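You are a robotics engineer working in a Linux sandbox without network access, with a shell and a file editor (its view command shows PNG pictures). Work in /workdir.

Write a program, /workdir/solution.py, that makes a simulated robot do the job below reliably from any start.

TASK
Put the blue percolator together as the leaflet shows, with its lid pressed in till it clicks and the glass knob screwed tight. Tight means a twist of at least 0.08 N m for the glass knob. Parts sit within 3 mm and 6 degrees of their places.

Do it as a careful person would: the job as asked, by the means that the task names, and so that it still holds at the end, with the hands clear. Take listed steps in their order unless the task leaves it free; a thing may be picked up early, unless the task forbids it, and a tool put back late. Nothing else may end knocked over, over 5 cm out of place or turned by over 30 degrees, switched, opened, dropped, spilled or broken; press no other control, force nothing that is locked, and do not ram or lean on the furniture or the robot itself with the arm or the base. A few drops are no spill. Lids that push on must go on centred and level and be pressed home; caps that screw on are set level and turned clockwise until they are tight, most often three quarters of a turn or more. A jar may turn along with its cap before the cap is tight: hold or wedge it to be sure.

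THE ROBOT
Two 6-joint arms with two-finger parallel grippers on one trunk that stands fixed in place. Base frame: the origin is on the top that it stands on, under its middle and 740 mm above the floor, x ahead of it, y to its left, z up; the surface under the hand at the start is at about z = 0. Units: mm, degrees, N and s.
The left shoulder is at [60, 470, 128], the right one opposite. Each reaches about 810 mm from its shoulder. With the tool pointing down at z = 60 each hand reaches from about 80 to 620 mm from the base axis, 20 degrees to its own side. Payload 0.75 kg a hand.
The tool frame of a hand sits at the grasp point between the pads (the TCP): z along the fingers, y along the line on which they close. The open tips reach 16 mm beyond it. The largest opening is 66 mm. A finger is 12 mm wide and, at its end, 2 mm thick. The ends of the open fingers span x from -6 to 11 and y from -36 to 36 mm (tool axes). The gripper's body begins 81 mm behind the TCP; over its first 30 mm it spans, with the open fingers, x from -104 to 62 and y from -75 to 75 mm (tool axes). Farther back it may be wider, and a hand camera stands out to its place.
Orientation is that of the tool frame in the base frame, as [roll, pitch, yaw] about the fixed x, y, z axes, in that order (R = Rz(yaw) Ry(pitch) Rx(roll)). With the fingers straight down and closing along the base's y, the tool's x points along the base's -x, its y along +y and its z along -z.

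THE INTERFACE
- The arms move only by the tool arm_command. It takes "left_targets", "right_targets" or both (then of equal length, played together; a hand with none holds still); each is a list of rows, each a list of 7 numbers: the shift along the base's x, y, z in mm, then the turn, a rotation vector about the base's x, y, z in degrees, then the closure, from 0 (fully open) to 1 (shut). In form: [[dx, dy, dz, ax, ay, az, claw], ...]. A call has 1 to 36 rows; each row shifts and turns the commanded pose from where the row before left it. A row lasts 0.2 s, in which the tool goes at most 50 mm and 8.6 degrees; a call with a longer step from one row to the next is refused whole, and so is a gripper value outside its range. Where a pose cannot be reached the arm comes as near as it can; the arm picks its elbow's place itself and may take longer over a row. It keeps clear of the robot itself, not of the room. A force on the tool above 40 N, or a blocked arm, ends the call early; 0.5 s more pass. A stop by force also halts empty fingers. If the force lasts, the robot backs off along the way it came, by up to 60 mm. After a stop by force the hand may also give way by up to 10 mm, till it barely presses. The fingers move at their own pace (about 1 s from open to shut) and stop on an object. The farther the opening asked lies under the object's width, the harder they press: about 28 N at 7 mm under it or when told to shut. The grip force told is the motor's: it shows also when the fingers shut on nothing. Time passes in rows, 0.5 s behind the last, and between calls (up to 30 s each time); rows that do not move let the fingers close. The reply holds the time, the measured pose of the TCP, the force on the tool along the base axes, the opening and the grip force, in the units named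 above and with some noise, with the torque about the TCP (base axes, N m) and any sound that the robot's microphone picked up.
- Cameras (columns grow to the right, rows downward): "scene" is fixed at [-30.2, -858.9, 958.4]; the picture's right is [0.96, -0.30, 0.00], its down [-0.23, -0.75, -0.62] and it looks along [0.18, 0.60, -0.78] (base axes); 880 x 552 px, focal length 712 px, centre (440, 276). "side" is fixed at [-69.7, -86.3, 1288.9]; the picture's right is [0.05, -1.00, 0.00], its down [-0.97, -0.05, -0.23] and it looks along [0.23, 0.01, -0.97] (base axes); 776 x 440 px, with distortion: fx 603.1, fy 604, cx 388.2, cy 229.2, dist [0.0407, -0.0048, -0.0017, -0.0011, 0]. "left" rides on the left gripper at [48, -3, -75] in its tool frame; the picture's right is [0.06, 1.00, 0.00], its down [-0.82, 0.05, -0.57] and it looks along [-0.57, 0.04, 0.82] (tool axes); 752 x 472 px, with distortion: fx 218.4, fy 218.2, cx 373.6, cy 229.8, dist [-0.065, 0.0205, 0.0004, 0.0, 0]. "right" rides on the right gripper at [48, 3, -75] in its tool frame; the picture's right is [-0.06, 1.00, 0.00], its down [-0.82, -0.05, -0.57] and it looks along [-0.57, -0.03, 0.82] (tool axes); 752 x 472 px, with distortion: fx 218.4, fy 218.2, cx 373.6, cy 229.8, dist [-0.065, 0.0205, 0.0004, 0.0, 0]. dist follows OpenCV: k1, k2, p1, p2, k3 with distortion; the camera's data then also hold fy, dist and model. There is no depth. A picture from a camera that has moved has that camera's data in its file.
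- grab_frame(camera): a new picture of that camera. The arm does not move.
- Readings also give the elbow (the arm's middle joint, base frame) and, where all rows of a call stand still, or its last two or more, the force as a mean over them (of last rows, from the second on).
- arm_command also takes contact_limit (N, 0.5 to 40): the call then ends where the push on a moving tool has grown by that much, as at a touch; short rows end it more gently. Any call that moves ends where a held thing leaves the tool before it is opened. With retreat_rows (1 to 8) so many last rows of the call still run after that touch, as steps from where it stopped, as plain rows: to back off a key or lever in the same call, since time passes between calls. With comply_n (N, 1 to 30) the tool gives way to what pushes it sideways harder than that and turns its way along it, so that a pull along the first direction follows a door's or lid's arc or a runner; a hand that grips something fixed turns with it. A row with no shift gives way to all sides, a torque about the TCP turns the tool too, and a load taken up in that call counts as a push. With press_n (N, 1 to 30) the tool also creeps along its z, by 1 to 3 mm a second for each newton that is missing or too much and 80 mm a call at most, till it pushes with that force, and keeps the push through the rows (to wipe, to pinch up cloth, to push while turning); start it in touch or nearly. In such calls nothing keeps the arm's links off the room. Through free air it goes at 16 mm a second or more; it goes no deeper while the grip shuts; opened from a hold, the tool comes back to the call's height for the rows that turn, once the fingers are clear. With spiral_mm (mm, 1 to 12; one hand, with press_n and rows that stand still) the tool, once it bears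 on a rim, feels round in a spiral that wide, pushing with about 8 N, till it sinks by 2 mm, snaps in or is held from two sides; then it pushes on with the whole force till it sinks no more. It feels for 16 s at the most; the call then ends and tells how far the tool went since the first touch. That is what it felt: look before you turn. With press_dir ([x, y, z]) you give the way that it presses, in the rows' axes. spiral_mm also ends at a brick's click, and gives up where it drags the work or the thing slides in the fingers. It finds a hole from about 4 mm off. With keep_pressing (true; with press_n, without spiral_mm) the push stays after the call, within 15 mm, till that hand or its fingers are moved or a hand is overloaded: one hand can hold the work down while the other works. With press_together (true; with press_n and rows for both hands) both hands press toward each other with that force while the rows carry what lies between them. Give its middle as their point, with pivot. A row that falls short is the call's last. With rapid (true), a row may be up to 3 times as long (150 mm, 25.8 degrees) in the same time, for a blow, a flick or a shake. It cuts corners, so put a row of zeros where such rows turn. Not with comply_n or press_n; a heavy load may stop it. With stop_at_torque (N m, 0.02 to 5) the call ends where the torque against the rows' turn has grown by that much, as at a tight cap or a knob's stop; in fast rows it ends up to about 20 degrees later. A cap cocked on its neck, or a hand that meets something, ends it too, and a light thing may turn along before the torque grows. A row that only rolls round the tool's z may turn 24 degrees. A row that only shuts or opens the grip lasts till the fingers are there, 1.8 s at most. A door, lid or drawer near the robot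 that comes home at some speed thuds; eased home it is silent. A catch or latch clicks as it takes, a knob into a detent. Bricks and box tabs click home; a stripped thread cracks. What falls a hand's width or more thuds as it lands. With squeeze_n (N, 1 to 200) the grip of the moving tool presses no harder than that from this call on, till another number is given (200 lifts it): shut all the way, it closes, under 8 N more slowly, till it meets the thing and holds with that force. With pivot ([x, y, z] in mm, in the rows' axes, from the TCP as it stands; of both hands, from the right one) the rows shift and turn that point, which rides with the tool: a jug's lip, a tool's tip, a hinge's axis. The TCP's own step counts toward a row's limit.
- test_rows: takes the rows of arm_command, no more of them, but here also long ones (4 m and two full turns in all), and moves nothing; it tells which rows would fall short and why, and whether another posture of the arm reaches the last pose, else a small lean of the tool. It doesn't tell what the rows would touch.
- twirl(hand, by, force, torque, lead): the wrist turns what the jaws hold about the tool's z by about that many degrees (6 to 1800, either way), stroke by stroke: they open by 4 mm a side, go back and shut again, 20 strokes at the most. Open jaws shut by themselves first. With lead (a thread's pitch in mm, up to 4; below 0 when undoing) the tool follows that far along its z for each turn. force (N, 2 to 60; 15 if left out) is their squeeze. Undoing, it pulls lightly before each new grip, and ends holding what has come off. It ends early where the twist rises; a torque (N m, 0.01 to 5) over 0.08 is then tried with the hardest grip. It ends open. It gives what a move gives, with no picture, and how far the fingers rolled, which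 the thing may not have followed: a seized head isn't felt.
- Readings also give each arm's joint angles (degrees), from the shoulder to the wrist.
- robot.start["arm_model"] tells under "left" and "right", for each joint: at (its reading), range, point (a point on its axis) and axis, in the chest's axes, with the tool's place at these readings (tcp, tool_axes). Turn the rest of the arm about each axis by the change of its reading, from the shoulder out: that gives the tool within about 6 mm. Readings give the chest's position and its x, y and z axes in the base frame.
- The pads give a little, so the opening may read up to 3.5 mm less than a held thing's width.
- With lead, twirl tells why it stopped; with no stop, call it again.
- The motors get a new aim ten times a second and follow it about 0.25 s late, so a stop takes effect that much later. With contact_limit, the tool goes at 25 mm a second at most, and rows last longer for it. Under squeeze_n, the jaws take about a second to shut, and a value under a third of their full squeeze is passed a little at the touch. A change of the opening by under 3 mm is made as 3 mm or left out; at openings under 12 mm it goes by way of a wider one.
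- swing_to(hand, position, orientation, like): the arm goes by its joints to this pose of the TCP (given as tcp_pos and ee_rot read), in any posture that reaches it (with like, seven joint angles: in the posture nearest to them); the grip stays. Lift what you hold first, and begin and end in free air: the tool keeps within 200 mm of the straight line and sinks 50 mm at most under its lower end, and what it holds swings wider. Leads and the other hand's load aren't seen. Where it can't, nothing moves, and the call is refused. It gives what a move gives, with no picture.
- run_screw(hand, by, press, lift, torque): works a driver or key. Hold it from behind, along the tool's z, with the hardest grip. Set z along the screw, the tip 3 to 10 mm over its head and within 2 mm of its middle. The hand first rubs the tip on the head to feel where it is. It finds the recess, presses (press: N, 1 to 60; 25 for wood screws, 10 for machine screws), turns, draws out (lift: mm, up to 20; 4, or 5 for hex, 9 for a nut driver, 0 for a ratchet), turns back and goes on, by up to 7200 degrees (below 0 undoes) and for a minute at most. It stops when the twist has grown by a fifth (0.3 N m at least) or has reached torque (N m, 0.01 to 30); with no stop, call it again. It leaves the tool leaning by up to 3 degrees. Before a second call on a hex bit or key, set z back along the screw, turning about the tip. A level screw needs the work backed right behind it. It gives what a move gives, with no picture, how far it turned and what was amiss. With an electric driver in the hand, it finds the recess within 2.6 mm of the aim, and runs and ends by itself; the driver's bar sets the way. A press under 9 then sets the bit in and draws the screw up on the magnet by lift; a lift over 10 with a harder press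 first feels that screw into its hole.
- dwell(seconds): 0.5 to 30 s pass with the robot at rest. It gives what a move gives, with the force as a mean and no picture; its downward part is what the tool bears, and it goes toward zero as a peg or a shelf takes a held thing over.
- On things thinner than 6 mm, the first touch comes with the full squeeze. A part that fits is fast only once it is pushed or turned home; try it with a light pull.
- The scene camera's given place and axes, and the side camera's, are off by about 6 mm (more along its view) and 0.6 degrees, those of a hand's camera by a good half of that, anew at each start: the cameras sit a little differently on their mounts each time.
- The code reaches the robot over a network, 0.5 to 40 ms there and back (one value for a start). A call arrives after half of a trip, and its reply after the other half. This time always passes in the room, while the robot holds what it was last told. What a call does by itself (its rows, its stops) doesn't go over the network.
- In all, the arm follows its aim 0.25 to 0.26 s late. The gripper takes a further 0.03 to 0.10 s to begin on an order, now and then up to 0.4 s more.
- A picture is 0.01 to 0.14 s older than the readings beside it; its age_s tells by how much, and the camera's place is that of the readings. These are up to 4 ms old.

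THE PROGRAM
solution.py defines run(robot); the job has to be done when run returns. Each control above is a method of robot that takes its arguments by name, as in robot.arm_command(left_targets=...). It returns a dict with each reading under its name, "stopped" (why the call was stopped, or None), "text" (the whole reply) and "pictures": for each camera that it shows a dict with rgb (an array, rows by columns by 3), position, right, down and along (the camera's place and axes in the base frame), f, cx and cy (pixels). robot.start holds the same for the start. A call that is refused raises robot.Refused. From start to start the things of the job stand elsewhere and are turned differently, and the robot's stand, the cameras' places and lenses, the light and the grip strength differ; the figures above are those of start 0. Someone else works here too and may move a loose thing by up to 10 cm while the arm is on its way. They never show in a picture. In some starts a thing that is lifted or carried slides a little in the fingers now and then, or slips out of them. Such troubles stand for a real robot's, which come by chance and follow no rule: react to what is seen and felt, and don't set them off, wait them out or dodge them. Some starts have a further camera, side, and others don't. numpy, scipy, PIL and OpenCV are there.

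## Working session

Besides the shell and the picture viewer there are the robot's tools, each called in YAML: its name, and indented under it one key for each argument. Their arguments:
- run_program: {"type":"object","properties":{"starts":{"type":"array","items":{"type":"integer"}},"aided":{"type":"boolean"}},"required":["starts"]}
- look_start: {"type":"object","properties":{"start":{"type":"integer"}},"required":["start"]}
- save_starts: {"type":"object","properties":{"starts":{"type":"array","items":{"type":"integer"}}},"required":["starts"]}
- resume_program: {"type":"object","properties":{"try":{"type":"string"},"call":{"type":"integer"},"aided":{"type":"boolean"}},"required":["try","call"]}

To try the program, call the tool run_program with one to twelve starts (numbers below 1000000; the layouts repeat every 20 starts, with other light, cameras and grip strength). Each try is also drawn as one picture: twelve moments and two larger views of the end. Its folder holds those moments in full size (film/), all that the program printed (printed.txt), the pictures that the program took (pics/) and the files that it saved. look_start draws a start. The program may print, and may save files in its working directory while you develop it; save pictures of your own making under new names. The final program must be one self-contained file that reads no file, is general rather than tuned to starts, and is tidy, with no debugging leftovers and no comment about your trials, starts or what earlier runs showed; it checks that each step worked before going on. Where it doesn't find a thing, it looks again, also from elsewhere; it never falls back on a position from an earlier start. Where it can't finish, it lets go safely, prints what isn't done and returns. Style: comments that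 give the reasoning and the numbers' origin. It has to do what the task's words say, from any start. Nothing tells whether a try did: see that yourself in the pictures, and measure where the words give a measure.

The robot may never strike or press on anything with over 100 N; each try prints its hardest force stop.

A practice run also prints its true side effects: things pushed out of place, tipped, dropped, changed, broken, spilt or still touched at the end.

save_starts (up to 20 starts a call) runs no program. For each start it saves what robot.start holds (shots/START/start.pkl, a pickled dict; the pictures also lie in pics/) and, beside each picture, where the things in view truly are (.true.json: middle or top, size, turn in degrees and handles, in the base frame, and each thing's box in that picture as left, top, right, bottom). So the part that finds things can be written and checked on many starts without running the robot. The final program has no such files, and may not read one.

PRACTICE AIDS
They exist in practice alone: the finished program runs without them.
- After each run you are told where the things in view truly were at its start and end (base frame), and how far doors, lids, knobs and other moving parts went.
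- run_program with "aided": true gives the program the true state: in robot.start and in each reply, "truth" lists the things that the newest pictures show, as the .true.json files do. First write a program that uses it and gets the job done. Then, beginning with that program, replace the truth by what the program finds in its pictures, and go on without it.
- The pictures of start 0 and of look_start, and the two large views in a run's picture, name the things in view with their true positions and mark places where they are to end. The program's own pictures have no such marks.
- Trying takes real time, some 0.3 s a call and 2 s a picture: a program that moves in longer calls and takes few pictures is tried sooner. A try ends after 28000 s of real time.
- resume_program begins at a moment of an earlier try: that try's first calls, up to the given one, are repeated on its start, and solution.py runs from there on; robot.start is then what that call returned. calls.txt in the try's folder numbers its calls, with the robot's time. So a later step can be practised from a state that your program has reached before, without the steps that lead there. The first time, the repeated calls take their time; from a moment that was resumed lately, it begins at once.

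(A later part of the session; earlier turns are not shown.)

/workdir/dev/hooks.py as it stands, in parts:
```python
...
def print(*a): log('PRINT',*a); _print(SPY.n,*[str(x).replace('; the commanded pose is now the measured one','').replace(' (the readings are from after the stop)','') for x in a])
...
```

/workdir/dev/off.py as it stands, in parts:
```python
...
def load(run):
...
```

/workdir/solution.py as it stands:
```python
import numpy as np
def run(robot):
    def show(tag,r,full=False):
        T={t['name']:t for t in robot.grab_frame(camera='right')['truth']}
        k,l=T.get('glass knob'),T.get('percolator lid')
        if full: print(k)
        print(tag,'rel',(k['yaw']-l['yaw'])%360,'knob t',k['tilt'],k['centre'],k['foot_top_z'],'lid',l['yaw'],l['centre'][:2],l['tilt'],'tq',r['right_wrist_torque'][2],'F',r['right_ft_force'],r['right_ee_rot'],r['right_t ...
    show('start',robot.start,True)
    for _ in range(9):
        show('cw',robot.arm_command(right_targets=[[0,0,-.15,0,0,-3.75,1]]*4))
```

resume_program:
  try: "046_start314"
  call: 398
  aided: true

```text
start 314: the program ran to its end; ended at 398 s after 19 calls; force stops 0; side effects: perc knob is still touched; picture: runs/047_start314/film.png
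truly, at the start (base frame, mm): percolator pot middle [152.0, -171.0, 68.0], turned 29.0 degrees; pump stem middle [373.0, -63.0, 68.0], turned 31.0 degrees; percolator basket middle [324.0, 51.0, 23.0], turned -136.0 degrees; spreader plate middle [374.0, 192.0, 9.0], turned 9.0 degrees; percolator lid middle [262.0, -418.0, 14.0], turned 58.0 degrees; glass knob middle [210.0, -569.0, 15.0], turned 176.0 degrees; leaflet middle [563.0, -414.0, 133.0], turned -84.0 degrees
truly, at the end (base frame, mm): percolator pot middle [148.0, -177.0, 68.0], turned 33.0 degrees; pump stem middle [146.0, -178.0, 72.0], turned 157.0 degrees; percolator basket middle [147.0, -178.0, 99.0], turned -122.0 degrees; spreader plate middle [147.0, -179.0, 125.0], turned -12.0 degrees; percolator lid middle [147.0, -179.0, 144.0], turned 121.0 degrees; glass knob middle [147.0, -180.0, 168.0], turned -62.0 degrees
{'name': 'glass knob', 'centre': [150.0, -174.0, 169.0], 'size': [34.0, 34.0, 30.0], 'yaw': 73.0, 'tilt': 0, 'foot_top_z': [154.0, 184.0]}
start rel 317.0 knob t 0 [150.0, -174.0, 169.0] [154.0, 184.0] lid 116.0 [150.0, -174.0] 0 tq 0.04 F [-1.2, 2.2, 15.7] [-178.4, -1.8, 43.1] 176.1 32.3 
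cw rel 302.0 knob t 0 [151.0, -175.0, 169.0] [154.0, 184.0] lid 116.0 [150.0, -175.0] 0 tq 0.03 F [0.4, 3.2, 10.6] [-177.9, -1.8, 28.6] 175.9 32.3 
cw rel 287.0 knob t 0 [151.0, -175.0, 169.0] [154.0, 184.0] lid 116.0 [151.0, -175.0] 0 tq 0.05 F [-0.2, 2.3, 10.4] [-177.8, -1.8, 13.6] 175.9 32.3 
cw rel 272.0 knob t 1 [151.0, -176.0, 169.0] [154.0, 184.0] lid 116.0 [151.0, -176.0] 1 tq 0.03 F [-0.4, 4.2, 13.4] [-177.5, -1.8, -1.4] 175.8 32.3 
cw rel 257.0 knob t 1 [151.0, -177.0, 169.0] [154.0, 185.0] lid 116.0 [151.0, -177.0] 1 tq 0.1 F [-0.3, -1.2, 10.0] [-177.1, -1.3, -16.3] 176.0 32.3 
cw rel 242.0 knob t 1 [150.0, -178.0, 169.0] [154.0, 185.0] lid 116.0 [150.0, -177.0] 1 tq 0.05 F [0.3, 2.8, 14.9] [-176.9, -1.1, -31.2] 176.1 32.3 
cw rel 227.0 knob t 1 [151.0, -177.0, 169.0] [154.0, 184.0] lid 116.0 [150.0, -177.0] 1 tq 0.03 F [-0.4, 1.4, 9.5] [-177.1, -0.8, -46.5] 176.1 32.3 
cw rel 211.0 knob t 1 [150.0, -178.0, 169.0] [154.0, 184.0] lid 117.0 [150.0, -178.0] 1 tq 0.06 F [-0.3, 1.3, 10.5] [-177.2, -0.5, -61.5] 176.1 32.3 
cw rel 195.0 knob t 1 [149.0, -179.0, 169.0] [153.0, 184.0] lid 118.0 [149.0, -178.0] 1 tq 0.04 F [-0.4, 2.2, 11.2] [-177.3, 0.0, -76.4] 175.8 32.3 
cw rel 177.0 knob t 1 [147.0, -180.0, 168.0] [153.0, 184.0] lid 121.0 [147.0, -179.0] 1 tq 0.06 F [-0.4, -0.2, 13.0] [-177.7, 0.0, -91.3] 175.3 32.3
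```

```bash
cd /workdir && sed -i 's/range(9)/range(2)/' solution.py && cat > tmp/zz.py <<'E'
import json,glob,os,sys
run=sys.argv[1]
calls=[int(l.split()[0]) for l in open('runs/%s/calls.txt'%run) if 'grab_frame' in l]
P=sorted(glob.glob('runs/%s/pics/*.json'%run),key=lambda p:int(os.path.basename(p).split('_')[0]))[-len(calls):]
print(run,[(c,round(json.load(open(p))['position'][2],1)) for c,p in zip(calls,P) if c>int(sys.argv[2])])
E
python3 tmp/zz.py 046_start314 355
```

```text
046_start314 [(358, 98.5), (363, 133.0), (369, 274.6), (375, 262.3), (413, 274.2), (423, 243.8), (441, 276.5), (454, 244.4), (471, 276.7), (483, 243.7), (505, 275.4), (518, 242.2), (532, 276.3), (545, 241.1), (564, 273.2), (576, 239.3), (594, 274.9), (607, 238.2), (624, 274.6), (637, 237.6), (656, 272.2), (668, 237.6), (688, 273.0), (701, 236.4), (718, 271.7), (730, 237.0), (746, 271.6), (758, 235.7), (775, 270.7), (789, 236.1), (812, 271.4), (825, 235.5), (845, 271.5), (860, 236.7), (880, 271.9), (894, 235.9), (910, 271.9), (922, 236.2)]
```

resume_program:
  try: "046_start314"
  call: 424
  aided: true

```text
start 314: the program ran to its end; ended at 416 s after 5 calls; force stops 0; side effects: perc lid is still touched; perc knob is still touched; picture: runs/048_start314/film.png
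truly, at the start (base frame, mm): percolator pot middle [152.0, -171.0, 68.0], turned 29.0 degrees; pump stem middle [373.0, -63.0, 68.0], turned 31.0 degrees; percolator basket middle [324.0, 51.0, 23.0], turned -136.0 degrees; spreader plate middle [374.0, 192.0, 9.0], turned 9.0 degrees; percolator lid middle [262.0, -418.0, 14.0], turned 58.0 degrees; glass knob middle [210.0, -569.0, 15.0], turned 176.0 degrees; leaflet middle [563.0, -414.0, 133.0], turned -84.0 degrees
truly, at the end (base frame, mm): percolator pot middle [153.0, -177.0, 68.0], turned 2.0 degrees; pump stem middle [151.0, -177.0, 72.0], turned 127.0 degrees; spreader plate middle [151.0, -177.0, 125.0], turned -42.0 degrees; percolator lid middle [151.0, -177.0, 143.0], turned 90.0 degrees; glass knob middle [151.0, -177.0, 168.0], turned -46.0 degrees
{'name': 'glass knob', 'centre': [150.0, -176.0, 168.0], 'size': [34.0, 34.0, 30.0], 'yaw': -18.0, 'tilt': 0, 'foot_top_z': [153.0, 183.0]}
start rel 226.0 knob t 0 [150.0, -176.0, 168.0] [153.0, 183.0] lid 116.0 [150.0, -176.0] 0 tq 0.01 F [-0.2, -0.1, 2.1] [179.3, 0.7, 42.7] 168.6 32.7 
cw rel 224.0 knob t 0 [151.0, -176.0, 168.0] [153.0, 183.0] lid 104.0 [151.0, -176.0] 0 tq 0.09 F [1.1, 2.1, 4.8] [179.2, 0.3, 28.5] 168.5 32.7 
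cw rel 224.0 knob t 0 [151.0, -177.0, 168.0] [153.0, 183.0] lid 90.0 [151.0, -177.0] 0 tq 0.21 F [0.3, 4.2, 6.4] [179.3, 0.3, 14.6] 168.4 32.7
```

```bash
cd /workdir; cat src/e_find.py
```

```text
# ---------------------------------------------------------------- finding the things

# Seen from above, each part is a disc that is less yellow than the wooden top. Its radius and
# height, and the range of the blue and the green tint that `tint` gives on it.
DISCS = {"pot": (44, 135, (0.4, 9), (-9, 9)), "lid": (44, 11, (0.4, 1.25), (-9, 9)),
         "knob": (12, 15, (0.06, 0.5), (0.03, 0.14)), "stem": (21, 6, (0.0, 0.5), (-9, 0.035)),
         "plate": (27, 8, (0.0, 0.5), (-9, 0.035)), "basket": (27, 44, (0.0, 0.5), (-9, 0.035))}
LYING, PERCHED = np.array([4, 4, 1, 2, 2, 4.0]), np.array([5, 5, 6, 6, 6, 2.0])  # doubts about a fallen part
LIKELY, SURE = 0.44, 0.55  # scores of `locate`: what clutter stays under, and what ends the search at once
STANDING = np.array([1, 1, 0.05, 0.02, 0.02, 0.01])  # the doubt about a part that stands on the top
# Doubts about a held part from one look to the next, tool frame: it may have crept, sunk or slewed in the fingers.
CREPT = np.array([0.4, 0.05, 0.4, 0.3, 0.8, 0.0])
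SUNK = np.array([0.4, 0.05, 8.0, 0.3, 0.8, 0.0])
SLEWED = np.array([3.0, 0.3, 4.0, 2.0, 7.0, 0.0])


def plane(xs, ys, z):
    return np.stack(np.broadcast_arrays(xs, ys[:, None], z), -1)


def read_off(shot, image, points):
    """The image at these points (camera frame, rows by columns), nan where they don't show."""
    pixels = shot.pixels(points)
    return np.where(sample(shot.free, pixels, cv2.INTER_NEAREST) > 0, sample(image, pixels), np.nan)


def mean_of(values, axis=None):
    """The mean of what isn't nan; 0 if all is."""
    return np.nansum(values, axis) / np.maximum(np.isfinite(values).sum(axis), 1)


def tint(world, shot):
    """Notes how much bluer than the wood each pixel is, and how much greener than a grey of that tint.

    Both are logarithms of ratios to red, which shading leaves as they are.
    """
    logs = np.log(cv2.GaussianBlur(shot.rgb.astype(np.float32), (0, 0), 1.0) + 6)
    blue, green = logs[..., 2] - logs[..., 0], logs[..., 1] - logs[..., 0]
    top = carried(world.seen_from(shot), plane(np.arange(-100, 500, 10.0), np.arange(-650, 480, 10.0), 0.0))
    # Things may cover half of the top in a picture, but all are bluer than the wood.
    blue, green = (t - np.nanpercentile(np.append(read_off(shot, t, top), t.mean()), 35) for t in (blue, green))
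    shot.blue, shot.green = blue, green - 0.38 * blue


def right_colour(shot, name, T):
    """Whether a part at T (camera frame) has its colour, as far as it shows."""
    radius, height, *ranges = DISCS[name]
    points = carried(T, [[k * radius * way(a) + height * UP for a in range(0, 360, 20)] for k in (0.76, 0.92)])
    values = [read_off(shot, image, points) for image in (shot.blue, shot.green)]
    return np.isfinite(values[0]).sum() < 6 or all(low < np.nanmedian(v) < high
                                                   for v, (low, high) in zip(values, ranges))


def blobs(world, shot, name):
    """The likeliest places of a part, going by the colour of its disc against the wood round it."""
    radius, height = DISCS[name][:2]
    T, cell = world.seen_from(shot), radius / 6
    eye = inverse(T)[:3, 3]
    if eye[2] < height + 30:
        return []
    # Out to 60 degrees from straight down; beyond that the discs are too flat to tell.
    span = np.arange(-1.7, 1.7, cell / (eye[2] - height)) * (eye[2] - height)
    grid = plane(eye[0] + span, eye[1] + span, height)
    enamel = name in ("pot", "lid")
    values = read_off(shot, shot.blue if enamel else np.minimum(shot.blue, 0.25), carried(T, grid))
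    seen = np.isfinite(values).astype(np.float32)
    values = np.nan_to_num(values).astype(np.float32)

    def mean(outer, inner=-1.0):
        r = np.hypot(*np.mgrid[-7:8, -7:8])
        kernel = ((r > inner) & (r < outer)).astype(np.float32)
        share, total = (cv2.filter2D(image, -1, kernel / kernel.sum()) for image in (seen, values))
        return np.where(share > 0.6, total / np.maximum(share, 0.1), np.nan)
    patch = mean(1.5)
    ring = np.sort([np.roll(patch, np.round(10 * way(a)[:2]).astype(int), (0, 1))
                    for a in range(0, 360, 30)], axis=0)
    # The fifth bluest of 12 patches: the part's own body may cover a few, a larger thing covers more.
    around = np.take_along_axis(ring, np.maximum(np.isfinite(ring).sum(0) * 2 // 3 - 1, 0)[None], 0)[0]
    score = np.nan_to_num(mean(5.1) - around)
    if name == "pot":  # with the basket in it, it is a blue ring round a grey middle
        score = np.fmax(score, mean(6.4, 4.3) - mean(3.5))
    peaks = (score == cv2.dilate(score, np.ones((11, 11)))) & (score > (0.3 if enamel else 0.04))
    peaks &= enamel | (around < 0.13)
    places = grid[peaks][np.argsort(-score[peaks])] * [1, 1, 0]
    # What seems to lie behind the leaflet is a picture on it.
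    places = places[Room(world, but=SHAPES).clearance(np.linspace(places + height * UP, eye, 20)).min(0) > 0]
    return [p for p in places if right_colour(shot, name, T @ pose(p))][:6]


def hollowness(shot, name, T):
    """From -1 to 1: the plate's flat top is lit evenly all round, the basket's inside is not."""
    points = carried(T, [[r * way(a) + DISCS[name][1] * UP for a in range(0, 360, 15)] for r in range(15, 24, 2)])
    light = np.median(2 * np.log(read_off(shot, shot.image[..., 0].copy(), points)), axis=0)
    # The spread is about 0.08 on the plate and 0.29 in the basket.
    return np.clip((np.nanstd(light) - 0.15) / 0.06, -1, 1) if np.isfinite(light).sum() > 8 else 0.0


def sightings(world, shot, name):
    """Fits of a part standing on the top, each with its `place` and a `merit` that is above 0 if it is likely."""
    T, found = world.seen_from(shot), []
    axes = np.kron(np.eye(2), T[:3, :3])
    spread = axes @ np.diag([4.0, 4.0, 6.0, 2.5, 2.5, 0.01]) ** 2 @ axes.T
    for place in blobs(world, shot, name):
        fit = Match(shot, SHAPES[name], T @ pose(place), np.zeros(6), spread, world.unhidden(shot, name))
        fit.place = (inverse(T) @ fit.pose)[:3, 3] * [1, 1, 0]
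        # Clutter reaches a share of about 0.35, more for the knob's short outline.
        fit.merit = (fit.share - {"basket": 0.3, "knob": 0.4}.get(name, 0.36)) * fit.whole
        taken = any(norm(world.where(n)[:2, 3] - fit.place[:2]) < SHAPES[n].radius + 10
                    for n in world.anchor if n != name and not world.holder[n])
        if fit.merit > 0 and fit.whole > 0.55 and not taken and right_colour(shot, name, fit.pose):
            if {"basket": "plate", "plate": "basket"}.get(name) in set(SHAPES) - set(world.anchor):
                # From above, the outlines of these two are nearly alike.
                fit.merit *= hollowness(shot, name, fit.pose) * (1 if name == "basket" else -1)
            found.append(fit)
    return found


def identify(world, shots, name):
    """Finds a part that stands anywhere on the top, and enters it in the filter. False if it isn't seen."""
    fits = [fit for shot in shots for fit in sightings(world, shot, name)]
    # Views agree within about 50 mm before the arms' errors are learnt.
    support = [fit.merit + sum(f.merit for f in fits if f.shot is not fit.shot and norm(f.place - fit.place) < 50)
               for fit in fits]
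    likely = [(total + fit.merit, fit) for total, fit in zip(support, fits) if total > 0.05 and fit.merit > 0]
    if not likely:
        return False
    best = max(likely, key=lambda entry: entry[0])[1]
    world.put(name, pose(best.place), STANDING * [30, 30, 1, 1, 1, 1])
    world.accept(world.match(best.shot, name, best.pose))
    # The shots that showed the part by themselves come first: they leave the others less to search.
    merits = {id(f.shot): f.merit for f in fits if norm(f.place - best.place) < 50}
    for shot in sorted(shots, key=lambda s: -merits.get(id(s), 0)):
        if shot is not best.shot:
            confirm(world, shot, name)
    return True


def confirm(world, shot, name):
    """Whether a shot shows the part where the filter allows it to be; if so, the filter learns from it."""
    if world.on[name] == "lid":  # in its socket, the glass knob shows too little of its outline to be measured
        return False
    found = world.match(shot, name)
    if found.count < 22:
        return False
    # Clutter reaches a share of about 0.3; more the shorter the piece of outline and the wider the search.
    # The knob's faint outline is spared that, as its green tint tells it from clutter.
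    wide = 0.0 if world.holder[name] or name == "knob" else np.clip(0.015 * (found.reach - 3), 0, 0.15)
    if found.share < 0.3 + wide + (0.03 if found.whole > 0.6 else 10 / found.count):
        return False
    # For six degrees of freedom, a surprise over 17 is rarer than 1 in 100: the part may have shifted.
    if found.surprise > 17 and not world.holder[name] and found.share > 0.5:
        world.doubt(world.together(name), [8, 8, 0, 0, 0, 0])
        found = world.match(shot, name, found.pose)
    if found.surprise > 30:
        return False
    if name in ("lid", "knob") and not world.holder[name] and world.where(name)[2, 3] < 60:
        if not right_colour(shot, name, found.pose):
            return False
    world.accept(found)
    return True


def confirm_held(world, shot, name):
    """Like confirm, for a held part. That it has slid is believed only if it explains the shot clearly better."""
    def merit(doubt, handicap):
        guess = copy.deepcopy(world)
        guess.doubt([name], doubt)
        found = guess.match(shot, name)
        return found.share - found.surprise / 40 - handicap
    likeliest, _ = max([(CREPT, 0.0), (SUNK, 0.11), (SLEWED, 0.15)], key=lambda entry: merit(*entry))
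    for doubt in (likeliest, SLEWED):
        world.doubt([name], doubt)
        if confirm(world, shot, name):
            return True
    return False


def strays(world, shots):
    """Places where something unknown lies on the top: they are bluer than the wood in every shot."""
    room, grid = Room(world), plane(np.arange(-160, 630, 3.0), np.arange(-800, 660, 3.0), 14.0)
    tints = np.array([read_off(shot, shot.blue, carried(world.seen_from(shot), grid)) for shot in shots])
    # The shots agree only to a few millimetres, and the stem is thin.
    wider = np.array([cv2.dilate(np.nan_to_num(t, nan=-1.0), np.ones((3, 3))) for t in tints])
    least = np.where(np.isnan(tints), 9, wider).min(0).astype(np.float32)
    rise = cv2.morphologyEx(least, cv2.MORPH_TOPHAT, np.ones((41, 41)))  # drops all that is wider than the lid
    odd = (rise > 0.06) & (np.isfinite(tints).sum(0) > 1) & (room.clearance(grid - 11 * UP) > 8)
    _, _, stats, middles = cv2.connectedComponentsWithStats(odd.astype(np.uint8))
    cells = [(round(row), round(column)) for area, (column, row) in zip(9 * stats[1:, 4], middles[1:])
             if 250 < area < 12000]
    # A place that known things hide from every shot has their colour.
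    eyes = [inverse(world.seen_from(shot))[:3, 3] for shot in shots]
    return [grid[cell] * [1, 1, 0] for cell in cells
            if any(np.isfinite(t[cell]) and room.clearance(np.linspace(grid[cell], eye, 40)).min() > 0
                   for t, eye in zip(tints, eyes))]


def suspects(world, shots, name):
    """The places that are worth a close look for a fallen part.

    One is the pot's mouth, but not for the knob: in outline, the lid's socket is too much like it.
    """
    standing = [fit.place for shot in shots for fit in sightings(world, shot, name) if fit.merit > 0.05]
    mouth = carried(world.where("pot"), SHAPES["pot"].height * UP)
    return standing + strays(world, shots) + [mouth] * (name != "knob")


def close_views(room, side, name, place):
    """Up to three poses of the tool that show a part at this place: from the left, behind and the right."""
    size, bearing = SHAPES[name].size, heading_of(place - SHOULDER[side])
    R, hand = downward(bearing), hand_points(OPEN)
    # The camera's offsets for each millimetre of its height keep the part clear of the fingers in the picture.
    for back, left in ((0.1, 0.6), (0.45, 0.0), (0.1, -0.6)):
        for up in size + np.arange(115, 300, 30):
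            eye = place + up * UP + (up - size / 2) * (left * way(bearing + 90) - back * way(bearing))
            tool = reachable(side, pose(eye - R @ CAMERA, R), 15)
            if in_bounds(tool, hand) and room.around([tool], hand)[0] > 25 and tool[2, 3] > place[2] + size + 25:
                yield tool
                break


def poses_on_top(name, place):
    """The ways in which a part can lie at about this place."""
    shape, poses = SHAPES[name], []
    for lean in RESTS[name]:
        if lean % 180:
            ways = [(heading, along * way(heading)) for heading in range(0, 360, 10)
                    for along in np.linspace(-1, 1, int(shape.height / 18)) * (shape.height - 30) / 2.5]
        else:
            ways = [(0, offset) for offset in plane(*[np.arange(-12.0, 13, 6)] * 2, 0.0).reshape(-1, 3)]
        for heading, offset in ways:
            T = pose(R=turn(lean * way(heading + 90)))
            poses.append(shifted(T, *place + offset - shape.middle(T) * [1, 1, 0] - shape.span(T)[0] * UP))
    return poses


def poses_on_pot(name, mouth):
    """The ways in which a part can end on the pot: in its seat, or about the mouth, leaning inward or outward."""
    poses, leans = [pose([*mouth[:2], GRIPS[name].seat])], (-50, -30, -12, 0, 12, 30, 50)
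    for heading, off, lean in itertools.product(range(0, 360, 20), (6, 18, 30, 42), leans):
        poses.append(pose(mouth + off * way(heading) - abs(lean) / 10 * UP, turn(lean * way(heading + 90))))
    return poses


def locate(world, shots, name, place):
    """The score and the pose of the part's best fit about this place, by the share of its outline in the shots."""
    shape, scored, best = SHAPES[name], [], (0.0, None)
    poses, doubt = (poses_on_pot(name, place), PERCHED) if place[2] > 0 else (poses_on_top(name, place), LYING)
    nudges = np.random.default_rng(0).normal(size=(300, 6)) * doubt
    views = [(shot, world.seen_from(shot), cv2.GaussianBlur(shot.edges, (0, 0), 1.5), world.unhidden(shot, name))
             for shot in shots]
    for T in poses:
        total, count = np.zeros(len(nudges)), 40  # as if that many points had no edge: little outline says little
        for shot, C, field, in_view in views:
            outline = project(shot, shape, C @ T, in_view)
            if len(outline[0]):
                total += agreement(field, *outline, nudges @ np.kron(np.eye(2), C[:3, :3]).T).sum(1)
                count += len(outline[0])
        scored.append((total.max() / count, round(lean_of(T)), nudged(T, nudges[total.argmax()])))
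    scored.sort(key=lambda entry: (entry[1], -entry[0]))
    for _, alike in itertools.groupby(scored, key=lambda entry: entry[1]):
        for _, _, T in list(alike)[:4]:
            guess, fits = copy.deepcopy(world), []
            guess.put(name, T, 0.6 * doubt)
            for shot in shots:
                fits.append(guess.match(shot, name))
                guess.accept(fits[-1])
            share = sum(f.worth * f.count for f in fits if f.count) / (20 + sum(f.count for f in fits))
            share += 0.1 * (name == "stem")  # when it lies, its polished flanks mirror the wood
            if share > best[0]:
                best = (share, guess.where(name))
    return best


def find_leaflet(world, shots):
    """The leaflet's pose: its foot is a 420 mm line with bare wood before it and beyond its ends."""
    xs, ys = np.arange(-100, 900, 8.0), np.arange(-1000, 1000, 8.0)
    grid = plane(xs, ys, 0.0)
    paper = mean_of(np.array([np.clip(read_off(s, s.blue, carried(world.seen_from(s), grid)) / 0.08 - 1, 0, 1)
                              for s in shots]), 0).astype(np.float32)
    best, offsets = (0.55, None), plane(*[np.arange(-280, 281, 8.0)] * 2, 0.0)
    for yaw in range(-135, -44, 3):
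        along, behind = abs(offsets @ way(yaw)), offsets @ way(yaw + 90)
        inside = (along < 205) & (behind > 0) & (behind < 35)
        before = (along < 205) & (behind < 0) & (behind > -35)
        beyond = (abs(along - 245) < 25) & (abs(behind) < 15)
        kernel = inside / inside.sum() - before / before.sum() - 0.6 * beyond / beyond.sum()
        score = cv2.filter2D(paper, -1, kernel) * (abs(xs - 420) < 240)
        row, column = np.unravel_index(score.argmax(), score.shape)
        if score[row, column] > best[0]:
            best = (score[row, column], pose(grid[row, column] + 96 * way(yaw + 90), turn([0, 0, yaw])))
    return best[1]


def find_handle(world, shots):
    """The heading of the pot's handle: it and the spout opposite are darker than the wood beside them."""
    # Points (r, z) on the middle lines of the handle and, with r below 0, of the spout.
    line = np.array([(70, 115), (82, 114), (92, 103), (92, 88), (92, 72), (92, 56), (84, 38), (70, 36),
                     (-68, 57), (-74, 72), (-76, 88), (-77, 104), (-84, 117), (-91, 127)], float)
    headings = np.arange(0, 360, 3)
    points = np.array([line[:, :1] * way(h) + line[:, 1:] * UP for h in headings])
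    darkness = []
    for shot in shots:
        T = world.seen_from(shot, "pot")
        eye, flat = inverse(T)[:3, 3], points.reshape(-1, 3)
        covered = SHAPES["pot"].hides(flat, eye, 3) | SHAPES["pot"].hides(flat, 2 * flat - eye, 3)
        red = np.log(read_off(shot, shot.image[..., 0].copy(), carried(T, points)))
        red[covered.reshape(red.shape)] = np.nan
        darkness.append(np.clip(np.minimum(np.roll(red, 4, 0), np.roll(red, -4, 0)) - red, 0, 0.3))
    return float(headings[np.nansum(darkness, axis=(0, 2)).argmax()])
```

```bash
cd /workdir && cat build.sh && wc -l src/*
```

```text
#!/bin/sh
# build.sh            -> final program;  build.sh FILE -> with dev hooks and an experiment
cd /workdir
if [ -z "$1" ]; then cat src/*.py > solution.py; else cat src/*.py dev/hooks.py "$@" > solution.py; fi
python3 -m py_compile solution.py && wc -l solution.py
   291 src/a_base.py
   330 src/b_vision.py
   146 src/c_arm.py
   372 src/d_plan.py
   311 src/e_find.py
   571 src/f_job.py
  2021 total
```

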